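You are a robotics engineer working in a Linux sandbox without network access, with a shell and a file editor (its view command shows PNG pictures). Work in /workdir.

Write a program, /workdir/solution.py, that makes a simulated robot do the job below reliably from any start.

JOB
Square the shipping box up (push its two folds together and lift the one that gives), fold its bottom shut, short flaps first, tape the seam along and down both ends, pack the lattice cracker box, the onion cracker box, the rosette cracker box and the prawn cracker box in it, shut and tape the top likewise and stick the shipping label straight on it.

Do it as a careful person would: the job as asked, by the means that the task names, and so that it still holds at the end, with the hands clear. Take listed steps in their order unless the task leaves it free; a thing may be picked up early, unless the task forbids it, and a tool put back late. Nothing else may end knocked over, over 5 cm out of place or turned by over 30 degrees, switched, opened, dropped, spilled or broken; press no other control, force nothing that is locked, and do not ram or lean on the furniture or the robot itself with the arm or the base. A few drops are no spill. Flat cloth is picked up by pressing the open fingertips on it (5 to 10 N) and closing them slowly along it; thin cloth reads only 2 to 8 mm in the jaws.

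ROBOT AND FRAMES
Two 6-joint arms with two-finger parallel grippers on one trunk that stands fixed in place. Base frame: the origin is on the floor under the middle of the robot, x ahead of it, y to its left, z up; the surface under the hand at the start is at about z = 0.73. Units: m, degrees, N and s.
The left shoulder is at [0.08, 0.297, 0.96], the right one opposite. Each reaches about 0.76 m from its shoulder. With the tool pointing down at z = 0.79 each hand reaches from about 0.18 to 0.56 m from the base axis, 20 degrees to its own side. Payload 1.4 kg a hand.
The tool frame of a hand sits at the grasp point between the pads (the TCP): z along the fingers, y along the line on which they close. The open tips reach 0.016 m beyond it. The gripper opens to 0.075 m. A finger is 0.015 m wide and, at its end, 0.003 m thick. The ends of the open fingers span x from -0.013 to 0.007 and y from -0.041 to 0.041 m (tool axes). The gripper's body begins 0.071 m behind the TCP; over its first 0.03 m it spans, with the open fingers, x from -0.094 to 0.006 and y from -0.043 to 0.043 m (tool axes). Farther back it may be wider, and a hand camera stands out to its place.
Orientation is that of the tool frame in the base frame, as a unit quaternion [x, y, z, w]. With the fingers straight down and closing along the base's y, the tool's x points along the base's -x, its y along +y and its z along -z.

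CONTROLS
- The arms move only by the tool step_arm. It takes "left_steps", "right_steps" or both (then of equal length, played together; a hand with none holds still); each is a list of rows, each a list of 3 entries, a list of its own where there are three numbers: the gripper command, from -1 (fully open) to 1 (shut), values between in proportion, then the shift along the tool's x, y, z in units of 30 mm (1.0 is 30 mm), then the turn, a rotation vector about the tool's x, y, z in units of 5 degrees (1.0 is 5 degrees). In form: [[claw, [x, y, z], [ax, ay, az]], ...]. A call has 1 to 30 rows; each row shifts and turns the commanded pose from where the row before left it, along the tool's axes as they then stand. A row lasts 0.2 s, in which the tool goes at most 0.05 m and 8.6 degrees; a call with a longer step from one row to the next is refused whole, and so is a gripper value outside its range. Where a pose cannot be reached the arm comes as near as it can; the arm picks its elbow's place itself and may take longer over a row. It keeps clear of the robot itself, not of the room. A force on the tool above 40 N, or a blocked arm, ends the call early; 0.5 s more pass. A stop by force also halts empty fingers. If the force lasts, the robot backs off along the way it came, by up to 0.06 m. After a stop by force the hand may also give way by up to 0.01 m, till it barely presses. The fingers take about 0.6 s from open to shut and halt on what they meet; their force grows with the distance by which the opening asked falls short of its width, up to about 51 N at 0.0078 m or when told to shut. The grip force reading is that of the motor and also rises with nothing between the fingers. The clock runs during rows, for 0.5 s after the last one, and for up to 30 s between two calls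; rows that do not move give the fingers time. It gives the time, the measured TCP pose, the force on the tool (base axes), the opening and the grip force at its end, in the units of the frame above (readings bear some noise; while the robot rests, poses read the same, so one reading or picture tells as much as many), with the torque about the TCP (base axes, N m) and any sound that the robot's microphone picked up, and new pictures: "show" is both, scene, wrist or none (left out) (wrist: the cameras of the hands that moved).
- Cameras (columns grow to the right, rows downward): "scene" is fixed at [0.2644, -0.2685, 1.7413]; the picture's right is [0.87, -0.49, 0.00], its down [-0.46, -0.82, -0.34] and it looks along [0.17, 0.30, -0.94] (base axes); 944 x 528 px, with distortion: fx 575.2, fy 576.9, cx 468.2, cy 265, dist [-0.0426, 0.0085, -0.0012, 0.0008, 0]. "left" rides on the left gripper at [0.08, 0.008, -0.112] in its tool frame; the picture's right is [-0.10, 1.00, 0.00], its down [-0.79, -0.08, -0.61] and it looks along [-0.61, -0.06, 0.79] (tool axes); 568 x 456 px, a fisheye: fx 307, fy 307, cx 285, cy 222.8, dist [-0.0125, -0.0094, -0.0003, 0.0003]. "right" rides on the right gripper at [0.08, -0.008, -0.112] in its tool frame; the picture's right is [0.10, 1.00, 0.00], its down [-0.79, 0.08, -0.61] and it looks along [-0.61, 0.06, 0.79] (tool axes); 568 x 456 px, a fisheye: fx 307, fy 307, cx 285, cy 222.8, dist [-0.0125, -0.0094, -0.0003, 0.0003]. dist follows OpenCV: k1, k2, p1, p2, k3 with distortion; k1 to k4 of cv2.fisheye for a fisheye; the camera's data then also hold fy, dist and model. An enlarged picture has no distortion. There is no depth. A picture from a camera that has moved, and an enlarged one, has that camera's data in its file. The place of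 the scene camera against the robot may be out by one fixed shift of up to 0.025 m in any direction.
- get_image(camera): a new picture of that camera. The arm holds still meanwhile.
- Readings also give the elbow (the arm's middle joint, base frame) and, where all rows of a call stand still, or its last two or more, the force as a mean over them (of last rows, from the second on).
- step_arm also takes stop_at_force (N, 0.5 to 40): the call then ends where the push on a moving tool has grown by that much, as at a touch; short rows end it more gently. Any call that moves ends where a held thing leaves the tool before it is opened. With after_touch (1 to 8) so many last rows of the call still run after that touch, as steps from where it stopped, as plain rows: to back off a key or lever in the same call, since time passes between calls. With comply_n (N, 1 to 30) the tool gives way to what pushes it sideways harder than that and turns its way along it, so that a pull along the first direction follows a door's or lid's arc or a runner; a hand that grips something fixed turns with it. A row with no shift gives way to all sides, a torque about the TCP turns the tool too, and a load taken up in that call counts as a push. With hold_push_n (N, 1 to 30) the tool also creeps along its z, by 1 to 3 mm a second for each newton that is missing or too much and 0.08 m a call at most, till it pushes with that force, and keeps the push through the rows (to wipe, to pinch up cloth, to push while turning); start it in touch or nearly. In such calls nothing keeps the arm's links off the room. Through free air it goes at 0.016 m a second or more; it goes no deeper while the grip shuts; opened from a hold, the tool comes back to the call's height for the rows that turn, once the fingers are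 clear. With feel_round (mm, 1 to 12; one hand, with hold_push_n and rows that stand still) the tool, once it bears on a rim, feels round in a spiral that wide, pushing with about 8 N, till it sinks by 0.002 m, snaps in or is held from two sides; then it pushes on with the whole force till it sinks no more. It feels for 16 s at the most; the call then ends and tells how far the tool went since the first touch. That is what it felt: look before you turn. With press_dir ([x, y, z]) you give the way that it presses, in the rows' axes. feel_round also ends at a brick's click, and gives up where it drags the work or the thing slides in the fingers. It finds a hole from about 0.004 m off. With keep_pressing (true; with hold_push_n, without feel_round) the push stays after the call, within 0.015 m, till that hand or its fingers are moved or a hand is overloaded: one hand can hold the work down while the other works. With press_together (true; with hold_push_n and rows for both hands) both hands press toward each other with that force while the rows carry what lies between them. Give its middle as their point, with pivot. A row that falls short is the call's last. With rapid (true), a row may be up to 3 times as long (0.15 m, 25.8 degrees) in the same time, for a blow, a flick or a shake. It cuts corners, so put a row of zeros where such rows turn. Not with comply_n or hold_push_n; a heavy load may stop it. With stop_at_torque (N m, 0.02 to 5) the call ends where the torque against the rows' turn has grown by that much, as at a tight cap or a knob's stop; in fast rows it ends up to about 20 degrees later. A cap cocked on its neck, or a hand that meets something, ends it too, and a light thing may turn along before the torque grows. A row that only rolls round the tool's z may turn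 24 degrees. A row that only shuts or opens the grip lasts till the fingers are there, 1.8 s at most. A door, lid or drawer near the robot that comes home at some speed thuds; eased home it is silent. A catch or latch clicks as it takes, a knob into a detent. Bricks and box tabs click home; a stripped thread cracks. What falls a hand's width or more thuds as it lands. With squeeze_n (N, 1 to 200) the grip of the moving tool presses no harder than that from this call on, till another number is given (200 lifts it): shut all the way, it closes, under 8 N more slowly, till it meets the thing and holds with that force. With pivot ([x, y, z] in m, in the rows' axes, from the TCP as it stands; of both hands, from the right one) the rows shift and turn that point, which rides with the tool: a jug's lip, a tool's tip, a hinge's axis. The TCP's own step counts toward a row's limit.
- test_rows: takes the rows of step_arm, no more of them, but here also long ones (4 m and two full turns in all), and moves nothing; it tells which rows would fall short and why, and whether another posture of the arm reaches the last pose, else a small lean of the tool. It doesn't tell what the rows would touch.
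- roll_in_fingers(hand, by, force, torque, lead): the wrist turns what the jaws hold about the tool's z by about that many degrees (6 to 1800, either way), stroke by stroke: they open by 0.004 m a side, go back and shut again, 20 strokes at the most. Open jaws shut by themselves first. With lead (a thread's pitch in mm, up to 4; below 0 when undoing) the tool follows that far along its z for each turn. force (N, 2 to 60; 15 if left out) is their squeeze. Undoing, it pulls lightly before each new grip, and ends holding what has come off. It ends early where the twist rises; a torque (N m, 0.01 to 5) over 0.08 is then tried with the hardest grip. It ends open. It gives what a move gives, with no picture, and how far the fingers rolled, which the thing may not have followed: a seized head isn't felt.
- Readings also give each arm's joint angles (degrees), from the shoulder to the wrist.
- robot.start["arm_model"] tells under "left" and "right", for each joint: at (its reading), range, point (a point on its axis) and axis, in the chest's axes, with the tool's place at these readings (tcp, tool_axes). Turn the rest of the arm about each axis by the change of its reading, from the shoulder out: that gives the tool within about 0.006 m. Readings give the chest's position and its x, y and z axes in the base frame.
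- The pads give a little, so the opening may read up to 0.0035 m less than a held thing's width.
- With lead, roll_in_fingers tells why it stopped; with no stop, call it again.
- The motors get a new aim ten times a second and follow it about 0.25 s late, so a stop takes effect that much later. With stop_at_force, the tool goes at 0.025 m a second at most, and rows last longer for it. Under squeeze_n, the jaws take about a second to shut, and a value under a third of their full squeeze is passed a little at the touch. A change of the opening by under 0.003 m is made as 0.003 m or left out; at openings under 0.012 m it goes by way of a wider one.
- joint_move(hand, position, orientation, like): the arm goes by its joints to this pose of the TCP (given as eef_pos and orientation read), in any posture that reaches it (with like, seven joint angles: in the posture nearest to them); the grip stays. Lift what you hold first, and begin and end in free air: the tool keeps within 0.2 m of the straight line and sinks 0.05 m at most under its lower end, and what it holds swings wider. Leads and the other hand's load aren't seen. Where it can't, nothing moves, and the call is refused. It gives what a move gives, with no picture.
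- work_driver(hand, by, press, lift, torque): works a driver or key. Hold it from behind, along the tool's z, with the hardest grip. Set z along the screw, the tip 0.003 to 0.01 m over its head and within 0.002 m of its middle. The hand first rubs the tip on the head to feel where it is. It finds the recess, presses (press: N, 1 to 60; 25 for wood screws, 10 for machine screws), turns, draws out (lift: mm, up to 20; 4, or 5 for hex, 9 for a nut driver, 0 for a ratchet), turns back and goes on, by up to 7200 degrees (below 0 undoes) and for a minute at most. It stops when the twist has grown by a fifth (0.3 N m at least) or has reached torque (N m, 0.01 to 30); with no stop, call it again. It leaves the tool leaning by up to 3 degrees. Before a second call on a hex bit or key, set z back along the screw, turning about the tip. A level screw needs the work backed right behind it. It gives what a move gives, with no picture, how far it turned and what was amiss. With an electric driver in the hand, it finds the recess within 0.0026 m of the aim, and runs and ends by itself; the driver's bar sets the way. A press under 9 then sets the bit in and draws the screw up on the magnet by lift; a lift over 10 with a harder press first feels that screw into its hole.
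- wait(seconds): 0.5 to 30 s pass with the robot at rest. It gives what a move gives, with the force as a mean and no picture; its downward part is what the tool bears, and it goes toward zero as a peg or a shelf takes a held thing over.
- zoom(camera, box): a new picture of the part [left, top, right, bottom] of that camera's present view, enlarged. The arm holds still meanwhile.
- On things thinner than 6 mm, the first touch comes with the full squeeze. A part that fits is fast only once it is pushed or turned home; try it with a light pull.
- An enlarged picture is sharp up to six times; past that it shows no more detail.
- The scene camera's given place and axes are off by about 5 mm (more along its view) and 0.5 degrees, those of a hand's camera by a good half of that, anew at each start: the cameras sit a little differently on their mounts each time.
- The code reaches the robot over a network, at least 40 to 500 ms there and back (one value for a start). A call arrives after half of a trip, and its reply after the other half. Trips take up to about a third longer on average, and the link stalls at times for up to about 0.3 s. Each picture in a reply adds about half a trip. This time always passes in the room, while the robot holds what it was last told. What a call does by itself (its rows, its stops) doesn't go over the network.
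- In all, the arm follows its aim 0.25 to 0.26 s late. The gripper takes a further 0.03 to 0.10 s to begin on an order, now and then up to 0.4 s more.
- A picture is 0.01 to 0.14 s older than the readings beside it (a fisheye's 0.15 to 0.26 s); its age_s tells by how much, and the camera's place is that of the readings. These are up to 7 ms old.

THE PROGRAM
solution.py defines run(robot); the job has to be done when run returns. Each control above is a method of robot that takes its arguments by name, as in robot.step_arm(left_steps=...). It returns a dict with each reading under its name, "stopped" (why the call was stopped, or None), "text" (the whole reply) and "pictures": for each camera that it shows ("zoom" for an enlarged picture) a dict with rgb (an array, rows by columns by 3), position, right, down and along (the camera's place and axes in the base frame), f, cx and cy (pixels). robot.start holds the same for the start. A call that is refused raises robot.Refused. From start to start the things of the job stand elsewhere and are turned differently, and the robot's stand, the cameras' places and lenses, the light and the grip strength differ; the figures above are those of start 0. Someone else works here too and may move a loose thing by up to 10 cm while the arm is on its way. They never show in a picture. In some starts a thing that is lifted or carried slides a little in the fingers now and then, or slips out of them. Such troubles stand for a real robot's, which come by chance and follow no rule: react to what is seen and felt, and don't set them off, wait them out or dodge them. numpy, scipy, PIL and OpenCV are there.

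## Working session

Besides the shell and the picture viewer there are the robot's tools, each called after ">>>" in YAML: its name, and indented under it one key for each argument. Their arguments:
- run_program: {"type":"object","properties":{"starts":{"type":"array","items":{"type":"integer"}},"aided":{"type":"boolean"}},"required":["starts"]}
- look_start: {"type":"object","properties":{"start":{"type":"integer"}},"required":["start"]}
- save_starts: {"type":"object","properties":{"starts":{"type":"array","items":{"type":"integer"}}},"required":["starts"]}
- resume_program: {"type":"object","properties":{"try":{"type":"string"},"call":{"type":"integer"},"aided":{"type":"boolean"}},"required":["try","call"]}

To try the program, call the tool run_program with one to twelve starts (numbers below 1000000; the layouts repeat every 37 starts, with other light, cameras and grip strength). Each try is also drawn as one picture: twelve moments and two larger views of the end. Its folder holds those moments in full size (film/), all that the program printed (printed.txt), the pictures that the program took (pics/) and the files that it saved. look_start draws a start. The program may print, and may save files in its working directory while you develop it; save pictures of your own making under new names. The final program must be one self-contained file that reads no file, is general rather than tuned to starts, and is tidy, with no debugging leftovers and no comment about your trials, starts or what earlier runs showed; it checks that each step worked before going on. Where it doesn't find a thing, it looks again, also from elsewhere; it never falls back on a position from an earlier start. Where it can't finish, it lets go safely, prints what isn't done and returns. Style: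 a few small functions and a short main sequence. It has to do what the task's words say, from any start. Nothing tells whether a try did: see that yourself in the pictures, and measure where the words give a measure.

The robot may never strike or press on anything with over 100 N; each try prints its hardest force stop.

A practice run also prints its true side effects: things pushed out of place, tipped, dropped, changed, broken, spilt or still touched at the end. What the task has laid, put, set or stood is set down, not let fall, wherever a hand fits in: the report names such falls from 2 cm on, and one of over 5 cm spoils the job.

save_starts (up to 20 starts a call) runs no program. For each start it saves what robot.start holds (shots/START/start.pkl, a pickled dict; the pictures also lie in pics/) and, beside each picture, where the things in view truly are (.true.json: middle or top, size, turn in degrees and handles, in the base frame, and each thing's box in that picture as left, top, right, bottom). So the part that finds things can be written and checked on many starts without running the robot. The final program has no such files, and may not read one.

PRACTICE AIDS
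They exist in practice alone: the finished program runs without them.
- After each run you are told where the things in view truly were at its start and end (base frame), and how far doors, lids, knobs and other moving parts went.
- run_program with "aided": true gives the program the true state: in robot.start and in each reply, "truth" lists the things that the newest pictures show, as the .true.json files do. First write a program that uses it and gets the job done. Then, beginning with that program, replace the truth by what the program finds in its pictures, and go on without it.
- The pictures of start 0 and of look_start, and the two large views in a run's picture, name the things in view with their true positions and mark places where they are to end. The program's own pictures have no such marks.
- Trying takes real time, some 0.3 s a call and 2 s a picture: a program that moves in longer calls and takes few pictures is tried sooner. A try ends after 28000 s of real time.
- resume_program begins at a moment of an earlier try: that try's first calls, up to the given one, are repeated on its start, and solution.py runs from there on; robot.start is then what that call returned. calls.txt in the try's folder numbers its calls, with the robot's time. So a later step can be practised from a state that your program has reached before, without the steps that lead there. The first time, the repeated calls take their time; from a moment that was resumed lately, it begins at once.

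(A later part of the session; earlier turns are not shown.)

```bash
cd /workdir; wc -l src/*.py; cat dev/b.sh; cat dev/build.sh; cat src/a_geometry.py src/b_arms.py
```

```text
   151 src/a_geometry.py
   292 src/b_arms.py
   326 src/c_vision.py
   238 src/d_scene.py
   110 src/e_poses.py
   143 src/e_things.py
   299 src/f_box.py
   144 src/g_fold.py
    77 src/h_tape.py
    59 src/i_flip.py
    51 src/j_pack.py
    72 src/k_label.py
    45 src/x_main.py
   144 src/y_dev.py
    16 src/z_main.py
  2167 total
#!/bin/bash
# b.sh LAST_STEP [RUN FIRST_STEP]: dev build
cd /workdir/src; { cat [a-x]_*.py y_dev.py; echo "LAST_STEP = $1"; if [ -n "$2" ]; then echo "RESUME = ('$2', $3)"; else echo "RESUME = None"; fi; echo "TRACE.update('$TRACE'.split())"; [ -n "$EXTRA" ] && cat $EXTRA; cat z_main.py; } > ../solution.py; python3 -c "import ast;ast.parse(open('../solution.py').read())"
if [ -n "$2" ]; then python3 - "$2" "$3" <<'P'
import sys,glob,pickle
for r in sys.argv[1].split(','):
  for f in sorted(glob.glob(f'/workdir/runs/{r}_start*/state_{sys.argv[2]}.pkl')):
    t=pickle.load(open(f,'rb'))['t']; d=f.rsplit('/',1)[0]
    L=[(abs(float(l.split()[1])-t),int(l.split()[0])) for l in open(d+'/calls.txt') if l.split()[0].isdigit()]
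    print(d.split('/')[-1],'call',min(L)[1],end='; ')
print()
P
fi
#!/bin/bash
# build.sh [dev files]: src/[a-x]_*.py + the given files -> solution.py
cd /workdir/src; cat [a-x]_*.py "$@" > ../solution.py; python3 -c "import ast;ast.parse(open('../solution.py').read())"
"""Squares up a shipping box, closes and tapes its bottom, packs it, closes and tapes its top and labels it.

Lengths are in metres, angles in degrees, and poses are 4 x 4 matrices in the base frame. In the box's own
frames x runs along the seam, from its left end to its right end, and y points away from the robot.
"""
import copy
import itertools

import cv2
import numpy as np
from scipy.optimize import least_squares
from scipy.spatial.transform import Rotation

X, Y, Z = EYE = np.eye(3)
TABLE = 0.73
OPEN = 0.075
RANDOM = np.random.default_rng(0)


class Trouble(Exception):
    """A step did not have the effect that it should have."""


def check(condition, complaint):
    if not condition:
        raise Trouble(complaint)


# ---------------------------------------------------------------- geometry

def length(v):
    return np.sqrt(np.einsum("...i,...i", v, v))


def unit(v):
    return np.asarray(v, float) / length(v)[..., None]


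def grid(*axes):
    return np.stack(np.meshgrid(*axes, indexing="ij"), -1).reshape(-1, len(axes)).astype(float)


def spin(axis, angle):
    """Rotation about coordinate axis 0, 1 or 2; angle may be an array."""
    t, i, j = np.radians(angle), (axis + 1) % 3, (axis + 2) % 3
    R = np.zeros(np.shape(t) + (3, 3))
    R[..., axis, axis] = 1
    R[..., i, i] = R[..., j, j] = np.cos(t)
    R[..., j, i], R[..., i, j] = np.sin(t), -np.sin(t)
    return R


def toward(heading):
    return spin(2, heading)[..., 0]


def heading_of(T):
    return np.degrees(np.arctan2(T[..., 1, 0], T[..., 0, 0]))


def wrapped(angle, period=360):
    return (angle + period / 2) % period - period / 2


def pose(p=(0, 0, 0), R=EYE):
    T = np.zeros(np.broadcast_shapes(np.shape(p)[:-1], np.shape(R)[:-2]) + (4, 4))
    T[..., :3, :3], T[..., :3, 3], T[..., 3, 3] = R, p, 1
    return T


def level(spot, z):
    """The level frame at height z over a spot (x, y, heading)."""
    spot = np.asarray(spot, float)
    return pose(spot * [1, 1, 0] + z * Z, spin(2, spot[..., 2]))


def spot_of(T):
    return np.array([T[0, 3], T[1, 3], heading_of(T)])


def shifted(T, d):
    return pose(T[..., :3, 3] + d, T[..., :3, :3])


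def raised(T, dz):
    return shifted(T, dz * Z)


def backed(T, distance):
    return shifted(T, -distance * T[..., :3, 2])


def nudged(T, change):
    return pose(T[..., :3, 3] + change[..., 3:], Rotation.from_rotvec(change[..., :3], degrees=True).as_matrix() @ T[..., :3, :3])


def difference(A, B):
    """The change that nudges B into A."""
    turn = Rotation.from_matrix((A @ inverse(B))[..., :3, :3]).as_rotvec(degrees=True)
    return np.concatenate([turn, (A - B)[..., :3, 3]], -1)


def apart(A, B):
    """The distance between two poses, with six degrees counting as a centimetre."""
    change = difference(A, B)
    return length(change[3:]) + length(change[:3]) / 600


def blend(A, B, share):
    return nudged(A, share * difference(B, A))


def inverse(T):
    return np.linalg.inv(T)


def place(T, P):
    """A point, or rows of points, of the frame or frames T in the base frame."""
    if np.ndim(P) == 1:
        return T[..., :3, :3] @ P + T[..., :3, 3]
    return P @ np.swapaxes(T[..., :3, :3], -1, -2) + T[..., None, :3, 3]


def frame(z, x):
    y = unit(np.cross(z, x))
    return np.array([np.cross(y, unit(z)), y, unit(z)]).T


def down(heading=0, pitch=0):
    """Fingers down, then swung by pitch toward the heading."""
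    return spin(2, heading) @ spin(1, -np.asarray(pitch)) @ np.diag([-1., 1, -1])


def tip_at(p, R, x=-0.003):
    """The tool pose that has the end of the fingers, at x across their width, at p."""
    return pose(np.asarray(p) - R @ [x, 0, 0.016], R)


def goal_in(frames, goal):
    """A goal is a pose, or a pose and the force with which to push there; returns both in the base frame."""
    T, force = goal if isinstance(goal, tuple) else (goal, 0 * Z)
    return frames @ T, frames[..., :3, :3] @ force


def block_gap(centres, radii, block):
    """Distances of spheres from a block, which is a frame and three half sizes."""
    T, half = block
    d = np.abs(T[:3, :3].T @ centres.reshape(-1, 3).T - (T[:3, 3] @ T[:3, :3])[:, None]) - half[:, None]
    return (np.sqrt((np.maximum(d, 0) ** 2).sum(0)) + np.minimum(d.max(0), 0)).reshape(centres.shape[:-1]) - radii


# ---------------------------------------------------------------- the arms

LIMITS = np.array([[-148, -88, 28.8, -88, 2, -118], [148, 118, 175, 88, 178, 118]])
STIFFNESS = np.array([80, 80, 80, 10, 10, 10])
WRIST = np.array([0.044, 0, 0.1665])
FINGER = [(0.003, 0.012, 0.004), (-0.009, 0.012, 0.004), (0.002, -0.025, 0.005), (-0.045, -0.025, 0.005),
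          (0, -0.055, 0.007), (-0.07, -0.052, 0.006)]
PALM = [(x, y, -0.086, 0.016) for y in (-0.028, 0.028) for x in (-0.079, -0.044, -0.009)] + [
    (-0.044, 0, -0.122, 0.036), (-0.044, 0, -0.1665, 0.04), (0.03, 0, -0.122, 0.012), (0.085, 0, -0.118, 0.022)]
GUARD = np.array([(-0.04, 0, -0.069, 0.086), (0, -0.036, 0, 0.033), (0, 0.036, 0, 0.033), (0.085, 0, -0.127, 0.035), (-0.044, 0, -0.1665, 0.052)])
TRUNK = (pose((0, 0, 0.827)), np.array([0.144, 0.415, 0.025]))
STRAIGHT_EDGE, SLANTED_EDGE = 0.007, -0.013


class Arm:
    """One arm. Angles and poses are the true ones: what the motors read plus the offsets found by the camera."""

    def __init__(self, name, side):
        self.name, self.side = name, side
        self.axis = np.array([0.06, 0.3 * side, 0.96])
        self.offset, self.seat, self.lag, self.miss = np.zeros((4, 6))
        self.jaws = self.width = OPEN
        self.q = self.reading = self.aim = self.sent = self.camera = None
        self.adrift = False
        self.carry(None)

    def carry(self, spheres, weight=0., centre=(0, 0, 0), tip=(0, 0, 0.016)):
        """Notes what the hand holds, and the point at which it pushes on things."""
        self.held = np.zeros((0, 4)) if spheres is None else np.array(spheres)
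        self.weight, self.centre, self.tip = weight, np.array(centre), np.array(tip)

    @property
    def pose(self):
        return self.fk(self.q)

    @property
    def mount(self):
        return self.camera @ nudged(pose(), self.seat)

    def links(self, q):
        """The joints' places, their axes and the tool pose."""
        s, R, p, places, axes = self.side, EYE, self.axis, [], []
        chain = ((2, -s, (0.02, 0, 0)), (1, 1, (0, 0, 0.264)), (1, 1, (-0.06, 0, 0.245)),
                 (1, 1, (0, 0, 0.074)), (0, -s, (0, 0, 0)), (2, -s, WRIST))
        for i, (axis, sign, step) in enumerate(chain):
            R = R @ spin(axis, sign * (q[..., i] - 90 * (i == 4)))
            places.append(p + 0 * R[..., 0])
            axes.append(sign * R[..., axis])
            p = p + R @ step
        return np.stack(places, -2), np.stack(axes, -2), pose(p, R)

    def fk(self, q):
        return self.links(q)[2]

    def ik(self, T):
        """Joint angles for a pose; out of reach, the elbow's angle runs on below its limit."""
        R, angle = T[..., :3, :3], lambda y, x: np.degrees(np.arctan2(y, x))
        wrist = T[..., :3, 3] - R @ WRIST - self.axis
        swing = angle(wrist[..., 1], wrist[..., 0])
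        M = spin(2, -swing) @ R
        pitch = (angle(M[..., 0, 2], M[..., 2, 2]) + 45) % 360 - 45
        yaw = np.degrees(np.arcsin(np.clip(-M[..., 1, 2], -1, 1)))
        M = spin(0, -yaw) @ spin(1, -pitch) @ M
        r = length(wrist[..., :2]) - 0.02 - 0.074 * np.sin(np.radians(pitch))
        z = wrist[..., 2] - 0.074 * np.cos(np.radians(pitch))
        a, b = 0.264, np.hypot(0.06, 0.245)
        cosine = (r * r + z * z - a * a - b * b) / (2 * a * b)
        bend = np.arccos(np.clip(cosine, -1, 1))
        shoulder = angle(r, z) - angle(b * np.sin(bend), a + b * np.cos(bend))
        elbow = np.degrees(bend) + angle(0.06, 0.245)
        return np.stack([-self.side * swing, shoulder, elbow - 100 * np.maximum(cosine - 1, 0), pitch - shoulder - elbow,
                         90 - self.side * yaw, -self.side * angle(M[..., 1, 0], M[..., 0, 0])], -1)

    def margin(self, T, force=None):
        """Degrees that are left to the nearest joint limit; those of a nearly straight elbow count for less."""
        q = (self.ik(T) if force is None else self.pushing(T, force)) - self.offset
        return np.minimum((q - LIMITS[0]) * [1, 1, 0.6, 1, 1, 1], LIMITS[1] - q).min(-1)

    def pushing(self, T, force):
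        """The aim at which the soft joints bear the load and push with this force at pose T."""
        q = self.ik(T)
        places, axes, _ = self.links(q)
        moment = sum(np.cross(place(T, point)[..., None, :] - places, np.asarray(push)[..., None, :])
                     for push, point in ((force, self.tip), (self.weight * Z, self.centre)))
        return q + np.degrees((axes * moment).sum(-1) / STIFFNESS)

    def aim_for(self, T, force):
        """The pose to ask for; one much farther from the hand would count as a blocked arm."""
        q = self.ik(T)
        give = self.pushing(T, force) + self.lag - q
        return self.fk(q + give * 0.095 / max(length(self.fk(q + give)[:3, 3] - T[:3, 3]), 0.095))

    def as_read(self, T):
        """The nearest pose within the joints' limits, as the motors count it."""
        check(self.margin(T).min() > -35, "the %s hand cannot reach far enough" % self.name)
        return self.fk(np.clip(self.ik(T) - self.offset, LIMITS[0] - [-1, -1, 5, -1, -1, -1], LIMITS[1] - 1))

    def leeway(self, T, places):
        """How far the hand is from where the controller stops it, near the trunk and the upper arm."""
        centres, shoulder = place(T, GUARD[:, :3]), places[..., 1:2, :]
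        upper = places[..., 2:3, :] - shoulder
        along = np.clip(((centres - shoulder) * upper).sum(-1, keepdims=True) / 0.264 ** 2, 0, 1)
        return (np.minimum(block_gap(centres, 0, TRUNK), length(centres - shoulder - along * upper) - 0.027) - GUARD[:, 3]).min(-1)

    def spheres(self, T=None, width=None, links=None):
        """Centres and radii of spheres that cover the hand, the arm and what it holds."""
        T, y = self.pose if T is None else T, (self.width if width is None else width) / 2 + 0.002
        hand = np.vstack([[(x, s * y, z, r) for s in (-1, 1) for x, z, r in FINGER], PALM])
        places, axes, _ = links or self.links(self.ik(T))
        shoulder, elbow, knuckle, wrist = (places[..., i, :] for i in (1, 2, 3, 4))
        arm = [wrist + 0.07 * self.side * axes[..., 4, :], knuckle + 0.04 * self.side * axes[..., 4, :]]
        arm += [shoulder + k * (elbow - shoulder) for k in (0.3, 0.65, 1)]
        arm += [elbow + k * (knuckle - elbow) for k in (0.25, 0.5, 0.75, 1)]
        centres = np.concatenate([place(T, hand[:, :3]), np.stack(arm, -2), place(T, self.held[:, :3])], -2)
        return centres, np.r_[hand[:, 3], [0.034] * 2, [0.045] * 3, [0.04] * 4, self.held[:, 3]]

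    def clearance(self, T, blocks, width=None, other=None, floor=TABLE):
        """The least gap between the arm and the floor, the blocks, the trunk and the other arm's spheres."""
        links = self.links(self.ik(T))
        centres, radii = self.spheres(T, width, links)
        gap = np.minimum(centres[..., 2] - radii - floor, np.where(np.arange(len(radii)) > 30, block_gap(centres, radii, TRUNK), 1))
        for block in blocks:
            gap = np.minimum(gap, block_gap(centres, radii, block))
        for centre, radius in zip(*other or ((), ())):
            gap = np.minimum(gap, length(centres - centre) - radius - radii - 0.02)
        return np.minimum(gap.min(-1), self.leeway(T, links[0]) + 0.003)

    def ease(self, frames, goal, blocks, width=0.06, floor=TABLE - 0.04, least=-10):
        """For a goal in each of the frames, the joints' margin or, if that is less, the clearance in steps of 2 mm."""
        T, force = goal_in(frames, goal)
        shape, score = T.shape[:-2], []
        T, force = T.reshape(-1, 4, 4), np.broadcast_to(force, shape + (3,)).reshape(-1, 3)
        for i in range(0, len(T), 1000):
            part = T[i:i + 1000]
            margin = self.margin(part, force[i:i + 1000] if self.weight or force.any() else None)
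            near = margin > least
            margin[near] = np.minimum(margin[near], 500 * self.clearance(part[near], blocks, width, floor=floor))
            score += list(margin)
        return np.reshape(score, shape)

    def easiest(self, within, poses, blocks, width=0.06, floor=TABLE - 0.04, cost=0.):
        """The easiest of several poses in a frame, or the first that is easy enough, and its score."""
        score = self.ease(within, poses, blocks, width, floor)
        best = (np.minimum(score, 10) - cost).argmax()
        return poses[best], score[best]

    def route(self, goal, blocks, other):
        """Poses that lead to the goal by two via points of the joints, clear of the blocks and the other arm."""
        ends = np.array([self.aim, goal])
        first, last = self.ik(ends)
        width, share = max(self.width, self.jaws), np.linspace(0, 1, 13)[1:, None]
        room = self.clearance(ends, blocks, width, other) - 0.003

        def cost(vias):
            knots = np.concatenate([np.tile(first, (len(vias), 1, 1)), vias, np.tile(last, (len(vias), 1, 1))], 1)
            T = self.fk((knots[:, :-1, None] * (1 - share) + knots[:, 1:, None] * share).reshape(len(vias), -1, 6))
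            P = T[..., :3, 3]
            need = np.minimum(0.035, (room + 0.3 * length(P[:, :, None] - ends[:, :3, 3])).min(-1))
            lack = np.maximum(need - self.clearance(T, blocks, width, other), 0).max(1)
            way = length(np.diff(P, axis=1)).sum(1) + np.abs(np.diff(knots, axis=1)).max(-1).sum(1) / 400
            return 100 * lack + way, lack, T

        vias = np.array([[first + (last - first) * k / 3 for k in (1, 2)]])
        costs, lack, T = cost(vias)
        for count, spread in enumerate((30, 30, 15, 15, 8, 40, 20, 10)):
            if lack[costs.argmin()] < (0.004 if count > 4 else 1e-6 if count == 0 else -1):
                break
            noise = RANDOM.normal(size=(60, 2, 6)) * spread * [0.6, 0.7, 0.7, 1, 1, 1] * (np.arange(60) > 0)[:, None, None]
            vias = np.clip(vias[[costs.argmin()]] + noise, LIMITS[0] + self.offset + 6, LIMITS[1] + self.offset - 6)
            costs, lack, T = cost(vias)
        return list(T[costs.argmin(), 2::3])


def stepped(ways, speed, turn):
    """Cuts the arms' ways into equal numbers of steps; the first pose of a way is where it begins."""
    steps = {arm: [] for arm in ways}
    for i in range(max(map(len, ways.values())) - 1):
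        legs = {arm: (way + way[-1:] * (i + 1))[i:i + 2] for arm, way in ways.items()}
        changes = [difference(*leg) for leg in legs.values()]
        count = int(np.ceil(max(max(length(d[:3]) / turn, length(d[3:]) / speed, 1e-3) for d in changes)))
        for arm, leg in legs.items():
            steps[arm] += [blend(*leg, (k + 1) / count) for k in range(count)]
    return steps


class Rig:
    """Moves the two arms."""

    def __init__(self, robot):
        self.robot, self.heard, self.stops = robot, "", 0
        self.left, self.right = self.arms = Arm("left", 1), Arm("right", -1)
        self.read(robot.start)
        for arm in self.arms:
            arm.aim = arm.sent = arm.pose
            arm.camera = inverse(arm.pose) @ camera_pose(robot.start["pictures"][arm.name])

    def other(self, arm):
        return self.left if arm is self.right else self.right

    def read(self, reply):
        self.heard += " " + str(reply.get("heard") or "")
        for arm in self.arms:
            arm.reading = pose(reply[arm.name + "_eef_pos"], Rotation.from_quat(reply[arm.name + "_orientation"]).as_matrix())
            arm.q, arm.width = arm.ik(arm.reading) + arm.offset, reply[arm.name + "_grip_width"]

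    def play(self, ways, speed=0.03, turn=6, hold=0, **options):
        """Takes the arms' aims through the poses of their ways, together; a stop by force ends that."""
        ways = stepped({arm: [arm.aim] + way for arm, way in ways.items()}, speed, turn)
        for arm, way in ways.items():
            arm.aim, ways[arm] = way[-1], list(arm.as_read(np.array(way + way[-1:] * hold)))
        while any(ways.values()):
            ways = stepped({arm: [arm.sent] + way for arm, way in ways.items()}, 0.049, 8.5)
            stopped, done = self.send({arm: way[:30] for arm, way in ways.items()}, options), 30
            if stopped and "left the tool" not in stopped:
                self.stops += 1
                return check(self.stops < 12, "the arms keep running into things")
            if stopped:
                done = 1 + np.argmin(sum(length(np.array(way[:30])[:, :3, 3] - arm.sent[:3, 3]) for arm, way in ways.items()))
            ways = {arm: way[done:] for arm, way in ways.items()}

    def send(self, ways, options):
        """One call of step_arm; returns why it was stopped, if it was."""
        steps = {}
        for arm, way in ways.items():
            D = inverse(np.array([arm.sent] + way[:-1])) @ way
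            turns = Rotation.from_matrix(D[:, :3, :3]).as_rotvec(degrees=True)
            steps[arm.name + "_steps"] = [[1 - 2 * arm.jaws / OPEN, list(d / 0.03), list(w / 5)] for d, w in zip(D[:, :3, 3], turns)]
        try:
            reply = self.robot.step_arm(**steps, **options)
        except self.robot.Refused as refusal:
            raise Trouble("a move was refused: %s" % refusal)
        self.read(reply)
        for arm, way in ways.items():
            arm.sent = way[-1]
            if reply["stopped"] or arm.name + " hand out of reach" in reply["text"]:
                arm.sent, arm.aim, arm.adrift = arm.reading, arm.pose, True
        return reply["stopped"]

    def go(self, goals, within=pose(), learn=0., slack=0.04, touching=(), **options):
        """Moves through one goal or a list of goals for each arm, and returns the larger miss.

        With learn, that share of the last miss is added to the aim, up to slack, to make up for the joints'
        friction. For an arm that is touching a surface, the miss along its push is left out of that.
        """
        ways, last = {}, {}
        for arm, way in goals.items():
            way = [goal_in(within, goal) for goal in (way if isinstance(way, list) else [way])]
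            arm.lag = arm.lag + learn * arm.miss if learn else np.zeros(6)
            T, force = way[-1]
            aim = arm.fk(arm.ik(T) + arm.lag)
            if arm in touching:
                aim = shifted(aim, (place(T, arm.tip) - place(aim, arm.tip)) @ unit(force) * unit(force))
            share = slack / max(length(aim[:3, 3] - T[:3, 3]), slack)
            arm.lag = np.clip(share * (arm.ik(aim) - arm.ik(T)), -15, 15)
            ways[arm], last[arm] = [arm.aim_for(*goal) for goal in way], way[-1]
        self.play(ways, **options)
        errors = []
        for arm, (T, force) in last.items():
            error = place(T, arm.tip) - place(arm.pose, arm.tip)
            if arm in touching:
                depth = error @ unit(force) * unit(force)
                T, error = shifted(T, -depth), error - depth
            arm.miss = arm.ik(T) - arm.q
            errors.append(length(error))
        return max(errors)

    def settle(self, goals, within=pose(), tries=2, tolerance=0.005, learn=1., speed=0.012, **options):
        """Goes to the goals and corrects the aim until the hands are there."""
        for _ in range(tries):
            error = self.go(goals, within, learn, speed=speed, **options)
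            if error < tolerance:
                break
        return error

    def grip(self, arm, width, rows=3, **options):
        arm.jaws = width
        self.play({arm: [arm.aim]}, hold=rows, **options)

    def transit(self, arm, goal, blocks, width=None, speed=0.04):
        """Goes to a pose in free air by a way that keeps clear of things."""
        arm.jaws = arm.jaws if width is None else width
        self.go({arm: arm.route(goal, blocks, self.other(arm).spheres())}, speed=speed, turn=speed * 180)
        if arm.adrift and not len(arm.held):
            T, q = arm.as_read(goal), arm.ik(goal) - arm.offset
            try:
                self.read(self.robot.joint_move(hand=arm.name, position=list(T[:3, 3]), like=list(np.insert(q, 2, 0)),
                                                orientation=list(Rotation.from_matrix(T[:3, :3]).as_quat())))
            except self.robot.Refused:
                return
            arm.sent, arm.aim, arm.adrift, arm.miss = T, goal, False, arm.ik(goal) - arm.q
```

```bash
cd /workdir; cat src/c_vision.py
```

```text
# ---------------------------------------------------------------- seeing
# A model is an array of faces, each (middle, half side, half side), and the colour that each face has.

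def ramp(v, zero, one):
    return np.clip((v - zero) / (one - zero), 0, 1)


COLOURS = dict(  # of a = ln(red / green), b = ln(green / blue) and v = ln(brightness), each less the table's
    card=lambda a, b, v: ramp(a + 0.5 * b, 0.1, 0.2) * ramp(b, -0.02, 0.06),
    table=lambda a, b, v: ramp(abs(a), 0.12, 0.08) * ramp(b - a, -0.035, -0.01) * ramp(b, 0.25, 0.15) * ramp(v, -0.9, -0.6),
    beyond=lambda a, b, v: 1 - COLOURS["table"](a, b, v),
    paper=lambda a, b, v: ramp(b - a, -0.04, -0.07) * ramp(abs(a + 0.035), 0.085, 0.05) * ramp(v, -0.8, -0.6),
    label=lambda a, b, v: COLOURS["paper"](a, b, v) * ramp(v, -0.55, -0.35),
    feeder=lambda a, b, v: np.maximum(COLOURS["dark"](a, b, v), COLOURS["paper"](a, b, 0) * ramp(v, -0.35, -0.55)),
    band=lambda a, b, v: ramp(b - a, -0.03, -0.07) * ramp(abs(a - 0.11), 0.24, 0.17) * ramp(abs(b), 0.16, 0.09) * ramp(v, -1, -0.7),
    lattice=lambda a, b, v: ramp(a, 0.28, 0.42) * ramp(b - 0.3 * a, 0, 0.1),
    onion=lambda a, b, v: ramp(b - a, 0.15, 0.35) * ramp(a, -0.04, -0.14),
    rosette=lambda a, b, v: ramp(a - b, 0.25, 0.45) * ramp(b + 0.25 * a, 0, -0.07),
    prawn=lambda a, b, v: ramp(-a - b, 0.32, 0.52) * ramp(b, -0.1, -0.25),
    red=lambda a, b, v: ramp(a - np.maximum(1.5 * b, -2 * b), 0.2, 0.4),
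    roll=lambda a, b, v: ramp(a + b, 0.35, 0.55) * ramp(b - 0.5 * a, 0, 0.1),
    dark=lambda a, b, v: ramp(v, -0.7, -1) * ramp(np.hypot(a, b), 0.3, 0.22))


def camera_pose(picture):
    u, _, v = np.linalg.svd(np.array([picture["right"], picture["down"], picture["along"]]).T)
    return pose(picture["position"], u @ v)


class View:
    """A picture, its camera's pose, how uncertain that is, and which pixels the robot leaves free."""

    def __init__(self, picture, T, spread, tone=0.):
        self.picture, self.T, self.spread = picture, T, np.repeat(spread, 3)
        logs = np.log(cv2.GaussianBlur(picture["rgb"].astype(np.float32), (0, 0), 1.1) + 4)
        self.tones = np.stack([logs[..., 0] - logs[..., 1], logs[..., 1] - logs[..., 2], logs.mean(-1)], -1) - np.float32(tone)
        self.size = np.array(logs.shape[1::-1])
        self.free = np.ones(logs.shape[:2], np.float32)

    def pixels(self, P):
        """Where points, given in the camera's frame, show in the picture."""
        p = self.picture
        k = p.get("dist", np.zeros(5))
        if p.get("model") == "fisheye":
            r = length(P[:, :2]) + 1e-12
            t = np.minimum(np.arctan2(r, P[:, 2]), 1.5)
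            xy = P[:, :2] * (t * np.polyval(np.r_[k[::-1], 1], t * t) / r)[:, None]
        else:
            xy = np.clip(P[:, :2] / np.maximum(P[:, 2:], 1e-3), -1.6, 1.6)
            r = (xy * xy).sum(1, keepdims=True)
            xy = xy * (1 + k[0] * r + k[1] * r * r + 2 * xy @ [[k[3]], [k[2]]]) + r * [k[3], k[2]]
        return xy * [p["f"], p.get("fy", p["f"])] + [p["cx"], p["cy"]]

    def hide(self, points):
        P = place(inverse(self.T), points)
        P = P[P[:, 2] > 0.1 * length(P)]
        if len(P) > 2:
            cv2.fillConvexPoly(self.free, cv2.convexHull(self.pixels(P).astype(np.int32)), 0)

    def without(self, blocks):
        """A copy in which these blocks count as hidden."""
        view = copy.copy(self)
        view.free = self.free.copy()
        for T, half in blocks:
            view.hide(place(T, grid(*[np.linspace(-1, 1, 4)] * 3) * half))
        return view

    def shows(self, P):
        """The share of the points that fall on free pixels."""
        uv = self.pixels(place(inverse(self.T), P))
        u, v = uv[((uv > 0) & (uv < self.size)).all(1)].astype(int).T
        return self.free[v, u].sum() / len(P)

    def hide_arm(self, arm, own):
        """Marks what an arm covers; of the camera's own arm, the gripper and the rim of the lens."""
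        centres, radii = arm.spheres()
        parts = [range(18), (18, 19, 22, 23), (20, 21), (24, 25, 26), range(26, 31)] * (not own) + [range(31, len(radii))]
        ball = unit(grid(*[(-1, 1e-3, 1)] * 3))
        for part in map(list, parts):
            self.hide((centres[part, None] + (radii[part, None, None] + 0.012 * (not own)) * ball).reshape(-1, 3))
        if own:
            gap = arm.width / 2
            hulls = [[(x, side * y, z) for back, z, thick in ((-0.015, 0.018, 0.006), (-0.055, -0.025, 0.014), (-0.094, -0.07, 0.03))
                      for x in (0.009, back) for y in (gap - 0.003, gap + thick)] for side in (1, -1)]
            for P in map(np.array, hulls + [grid((0.008, -0.094), (-0.05, 0.05), (-0.069, -0.11))]):
                self.hide(place(self.T @ inverse(arm.mount), ((2 * P[:, None] + P) / 3).reshape(-1, 3)))
            v, u = np.indices(self.free.shape)
            self.free *= np.hypot(u - self.picture["cx"], v - self.picture["cy"]) < 295

    def colour(self, name):
        return COLOURS[name](*np.moveaxis(self.tones, -1, 0)).astype(np.float32)

    def usable(self, colours):
        """Dark pixels count as hidden by the robot unless something dark is sought."""
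        return self.free if "feeder" in colours else self.free * (1 - self.colour("dark"))

    def layers(self, colours):
        return [self.colour(name) for name in colours] + [self.tones[..., 2].copy(), self.usable(colours)]


def moved(T, faces):
    out = faces @ T[:3, :3].T
    out[:, 0] += T[:3, 3]
    return out


def first_hit(faces, rays):
    """For each ray from the origin, the face that it meets first, or -1."""
    k = np.linalg.inv(faces.transpose(0, 2, 1) + 1e-9 * EYE) @ rays.T
    inside = (np.abs(k[:, 1:]) < k[:, :1]).all(1)
    return np.where(inside.any(0), np.where(inside, k[:, 0], 0).argmax(0), -1)


def border(faces, step):
    """Points round each face: its number, the weights of its three rows, and the row that runs along there."""
    rows = []
    for (k, face), i, side in itertools.product(enumerate(faces), (1, 2), (-1, 1)):
        n = int(np.clip(2 * length(face[i]) / step, 2, 24))
        along = np.c_[(np.arange(n) + 0.5) / n * 2 - 1, np.full(n, side)]
        rows.append(np.c_[np.full(n, k), np.ones(n), np.roll(along, i - 1, 1), np.full(n, i)])
    rows = np.vstack(rows)
    return rows[:, 0].astype(int), rows[:, 1:4], rows[:, 4].astype(int)


class Edges:
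    """The borders of a model that one view shows, and how their pixels move with the model's parameters."""

    def __init__(self, view, shapes, step, colour, spacing):
        faces = shapes[0]
        k, weights, row = border(faces, spacing)
        P, along = np.einsum("ni,nij->nj", weights, faces[k]), unit(faces[k, row])
        inward = unit(np.cross(P, along))
        inward *= 0.0015 * np.sign(((faces[k, 0] - P) * inward).sum(1, keepdims=True))
        uv = view.pixels(P)
        seen = (first_hit(faces, P + inward) == k) & (P[:, 2] > 0.02) & ((uv > 2) & (uv < view.size - 3)).all(1)
        k, weights, P, along, inward, uv = (v[seen] for v in (k, weights, P, along, inward, uv))
        behind = first_hit(faces, P - inward)
        self.view, self.uv, self.face, self.colour = view, uv, k, colour[k]
        self.outline = (behind < 0) | (colour[behind] != colour[k])
        normal = unit((view.pixels(P + 1e-3 * along) - uv)[:, ::-1] * [1, -1] + 1e-12)
        across = ((view.pixels(P + inward) - uv) * normal).sum(1)
        self.normal, self.scale = normal * np.sign(across)[:, None], np.abs(across) / 0.0015 + 1
        self.motion = np.stack([(view.pixels(np.einsum("ni,nij->nj", weights, s[k])) - uv) / step for s in shapes[1:]], -1)
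        self.slope = np.einsum("ni,nip->np", self.normal, self.motion)

    def strength(self, uv, layers, gap):
        """How much the pixels uv look like these borders."""
        def sample(p):
            p = np.clip(p, 0, self.view.size - 1).astype(np.float32)
            values = np.array([cv2.remap(layer, p, None, cv2.INTER_LINEAR) for layer in layers])
            return np.take_along_axis(values, self.colour[None, None], 0)[0], values[-2], values[-1]

        (inside, light, free), (outside, shade, free_too) = sample(uv + gap * self.normal), sample(uv - gap * self.normal)
        crease = 0.4 * inside * np.minimum(np.abs(light - shade) / 0.15, 1)
        return np.minimum(free, free_too) * np.where(self.outline, inside - outside, crease)


class Fit:
    """Fits shape(x), an array of faces, to views, starting at most reach off.

    Leaves x, the nudges of the cameras, the covariance of both, how many points of the outline were found,
    and their share of those that should have been.
    """

    def __init__(self, shape, colours, guess, spread, views, reach=0.02, spacing=0.012):
        self.shape, self.views, self.spacing, self.n = shape, views, spacing, len(guess)
        names = sorted(set(colours))
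        self.colour = np.array([names.index(name) for name in colours])
        self.guess = np.r_[guess, np.zeros(6 * len(views))]
        self.spread = np.concatenate([spread] + [view.spread for view in views])
        self.state, self.information = np.zeros(len(self.guess)), np.eye(len(self.guess))
        self.layers = {view: view.layers(names) for view in views}
        while reach > 0.002:
            self.scatter(reach)
            reach *= 0.55
        for window in (0.005, 0.004, 0.003, 0.002):
            self.polish(window)
        values = self.guess + self.state * self.spread
        self.x, self.nudges = values[:self.n], values[self.n:].reshape(-1, 6)
        self.covariance = np.linalg.inv(self.information) * np.outer(self.spread, self.spread)

    def edges(self):
        values = self.guess + self.spread * (self.state + 1e-3 * np.eye(len(self.state) + 1, len(self.state), -1))
        shapes = [self.shape(v[:self.n]) for v in values[:self.n + 1]]
        found = []
        for i, view in enumerate(self.views):
            own = self.n + 6 * i + np.arange(6)
            eyes = [inverse(nudged(view.T, values[j, own])) for j in np.r_[0, own + 1]]
            edge = Edges(view, [moved(eyes[0], s) for s in shapes] + [moved(eye, shapes[0]) for eye in eyes[1:]],
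                         1e-3, self.colour, self.spacing)
            columns = np.eye(len(self.state))[np.r_[np.arange(self.n), own]]
            edge.motion, edge.slope = edge.motion @ columns, edge.slope @ columns
            found += [edge] * (len(edge.uv) > 3)
        return found

    def scatter(self, reach):
        """Tries random changes of about this size on blurred pictures and keeps the best."""
        edges = self.edges()
        if not edges:
            return
        slope = np.vstack([e.slope / e.scale[:, None] for e in edges])
        stiffness, modes = np.linalg.eigh(slope.T @ slope / len(slope) * 4 / reach ** 2)
        modes = modes / np.sqrt(1 + np.abs(stiffness)) * (stiffness > 0.05)
        gaps = [max(1.2, 0.3 * reach * np.median(e.scale)) for e in edges]
        blurred = [[cv2.GaussianBlur(m, (0, 0), 0.7 * gap) for m in self.layers[e.view]] for e, gap in zip(edges, gaps)]
        best = np.zeros(len(self.state))
        for size in (1, 0.6, 0.35):
            tries = best + size * RANDOM.normal(size=(300, len(best))) @ modes.T * (np.arange(300) > 0)[:, None]
            score = sum(e.strength(e.uv + np.moveaxis(e.motion @ tries.T, -1, 0), layers, gap).sum(1)
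                        for e, layers, gap in zip(edges, blurred, gaps))
            best = tries[np.argsort(0.004 * len(slope) * ((self.state + tries) ** 2).sum(1) - score)[:8]].mean(0)
        self.state += best

    def polish(self, window):
        """Pulls each border point to the strongest edge beside it, by weighted least squares."""
        self.information, pull = np.eye(len(self.state)), -self.state
        self.hits, self.sought = np.zeros((2, len(self.colour)))
        for e in self.edges():
            offsets = np.linspace(-1, 1, 25)[:, None] * np.maximum(window * e.scale, 2)
            strength = e.strength(e.uv + offsets[..., None] * e.normal, self.layers[e.view], 1.5)
            peak = np.maximum(strength - 0.7 * strength.max(0), 0) + 1e-9
            offset, noise = (peak * offsets).sum(0) / peak.sum(0), 0.7 + 0.001 * e.scale
            weight = np.maximum(strength.max(0), 0) / (1 + (offset / noise / 1.5) ** 2) / noise ** 2 / 3
            self.information += e.slope.T @ (weight[:, None] * e.slope)
            pull = pull + e.slope.T @ (weight * offset)
            u, v = np.clip(e.uv + np.array([[[-3]], [[3]]]) * e.normal, 0, e.view.size - 1).astype(int).T
            counts = e.outline & (self.layers[e.view][-1][v, u].min(1) > 0.5)
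            np.add.at(self.sought, e.face, counts)
            np.add.at(self.hits, e.face, counts & (strength.max(0) > 0.3))
        self.state += np.linalg.solve(self.information, pull)
        self.share = self.hits.sum() / (self.sought.sum() + 5)


def search(views, model, z, spots, penalty=0.4, samples=150):
    """Yields spots at which the model's colours, seen from above, match the views, the best first."""
    faces, colours = model
    area, eye, cell, corner = length(np.cross(faces[:, 1], faces[:, 2])), np.array([-0.1, 0.01, 2]), 0.004, np.array([-0.3, -1.2])
    k = RANDOM.choice(len(faces), 3000, p=area / area.sum())
    P = np.einsum("ni,nij->nj", np.c_[np.ones(len(k)), RANDOM.uniform(-1, 1, (len(k), 2))], faces[k])
    top = np.flatnonzero(first_hit(moved(pose(-eye), faces), P - eye) == k)[:samples]
    groups, maps = [(colours[face], round(height / 0.03)) for face, height in zip(k[top], P[top, 2])], []
    cells = grid(np.arange(1.5, 400, 4), np.arange(1.5, 500, 4), [0]) * cell + [*corner, z]
    for group in sorted(set(groups)):
        Q, match = P[top][[g == group for g in groups]], 0
        for view in views:
            uv = view.pixels(place(inverse(view.T), cells + Q[:, 2].mean() * Z)).astype(np.float32).reshape(100, 125, 2)
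            evidence = ((1 + penalty) * view.colour(group[0]) - penalty) * view.usable(colours)
            match = match + cv2.remap(evidence, cv2.resize(uv, (500, 400)), None, cv2.INTER_LINEAR)
        maps.append((Q[:, :2], cv2.GaussianBlur(np.clip(match, -penalty, 1), (0, 0), 1.0)))

    def score(spots):
        total = 0
        for Q, match in maps:
            ij = np.round((spin(2, spots[:, 2])[:, :2, :2] @ Q.T + (spots[:, :2] - corner)[..., None]) / cell).astype(int)
            total = total + match[np.clip(ij[:, 0], 0, 399), np.clip(ij[:, 1], 0, 499)].sum(1)
        return total

    scores = score(spots)
    while scores.max() > -samples:
        spot = spots[scores.argmax()]
        scores[(length(spots[:, :2] - spot[:2]) < 0.05) & (abs(wrapped(spots[:, 2] - spot[2])) < 40)] = -samples
        near = spot + grid(*[np.linspace(-1, 1, 7)] * 3) * [0.015, 0.015, 12]
        yield near[score(near).argmax()]


# ---------------------------------------------------------------- the things' shapes

def brick(half, centre=(0, 0, 0)):
    H = np.diag(half)
    return np.array([[s * H[i] + centre, H[i - 1], H[i - 2]] for i in range(3) for s in (1, -1)])


def sheet(x, y, half_x, half_y, z=0.):
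    return np.array([[(x, y, z), half_x * X, half_y * Y]])


def disc(centre, radius):
    return np.array([[centre + 1e-6 * k * Z, radius * toward(30 * k), 0.268 * radius * toward(30 * k + 90)] for k in range(6)])


def model(*parts):
    return np.vstack([faces for faces, _ in parts]), [colour for faces, colour in parts for _ in faces]


def carton(shear=90, upper=(0, 0, 0, 0), lower=(0, 0, 0, 0)):
    """The box's faces: for the left, right, near and far wall in turn, the wall, its upper and its lower flap."""
    across, faces = toward(shear), []
    walls = ((-0.111 * X, -across, 0.081, 0.047), (0.111 * X, across, 0.081, 0.047),
             (-0.081 * across, X, 0.111, 0.051), (0.081 * across, -X, 0.111, 0.051))
    for (middle, run, half, hinge), *angles in zip(walls, upper, lower):
        faces.append([middle, half * run, hinge * Z])
        for end, (along, inward, _) in zip((Z, -Z), toward(angles)):
            out = 0.04 * (along * end + inward * np.cross(Z, run))
            faces.append([middle + hinge * end + out, (half - 0.003) * run, out])
    return np.array(faces)


def cracker_model(colour):
    return model((np.delete(brick((0.0425, 0.027, 0.019)), 4, 0), colour), (sheet(0, -0.0065, 0.0425, 0.0205, 0.019), colour),
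                 (sheet(0, 0.0205, 0.0425, 0.0065, 0.019), "band"))


def rim(x, y):
    return np.vstack([sheet(s * x, 0, 0.03, y) for s in (1, -1)] + [sheet(0, s * y, x, 0.03) for s in (1, -1)])


CRACKERS = ("lattice", "onion", "rosette", "prawn")
HUB, ROLLER = np.array([0.1245, 0.026, 0]), np.array([0.229, -0.034, 0])
DRUM = np.array([[HUB + 0.051 * toward(a), 0.0137 * toward(a + 90), 0.025 * Z] for a in range(0, 360, 30)])
LEAF = 0.149 * spin(1, 27)[:, 2]
LYING = pose(R=spin(0, 90))
GUN_OUTLINE = np.vstack([grid((-0.06, 0, 0.06), [0], [0]), HUB + 0.055 * toward(np.arange(0, 360, 45)), ROLLER + [0.015, 0, 0]])
CRACKER_OUTLINE = grid((-0.043, 0, 0.043), (-0.027, 0.027), [0])
TABLE_TOP = np.array([0.362, 0.603, 1])
TABLE_RIM = model((rim(0.33, 0.57), "table"), (rim(0.39, 0.63), "beyond"))
THINGS = dict(  # model, height of its frame, and the middle and half sizes of the room that it takes
    table=(model((sheet(0, 0, 0.362, 0.603), "table")), TABLE, (0, 0, -0.02), (0.36, 0.6, 0.02)),
    leaflet=(model(([[LEAF, 0.21 * Y, LEAF]], "paper")), TABLE, (0.1, 0, 0.13), (0.105, 0.215, 0.14)),
    flat=(model((moved(LYING, carton(2)), "card")), 0.7365, (0, 0, 0), (0.192, 0.13, 0.006)),
    label=(model((sheet(0, 0, 0.057, 0.038), "label"), (brick((0.055, 0.06, 0.037), (0.03, 0, -0.038)), "feeder")),
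           0.805, (0.015, 0, -0.037), (0.073, 0.061, 0.038)),
    gun=(model((brick((0.064, 0.01, 0.0135), 0.002 * Z), "red"), (disc(HUB + 0.026 * Z, 0.035), "red"),
               (disc(HUB + 0.025 * Z, 0.051), "roll"), (DRUM, "roll")), 0.759, (0.09, 0.012, 0), (0.156, 0.066, 0.03)),
    **{name: (cracker_model(name), 0.749, (0, 0, 0), (0.0425, 0.027, 0.019)) for name in CRACKERS})
FALLEN = {name: [(model((brick(half), name)), TABLE + half[2], (0, 0, 0), half)
                 for half in ((0.0425, 0.027, 0.019), (0.0425, 0.019, 0.027), (0.019, 0.027, 0.0425))] for name in CRACKERS}
```

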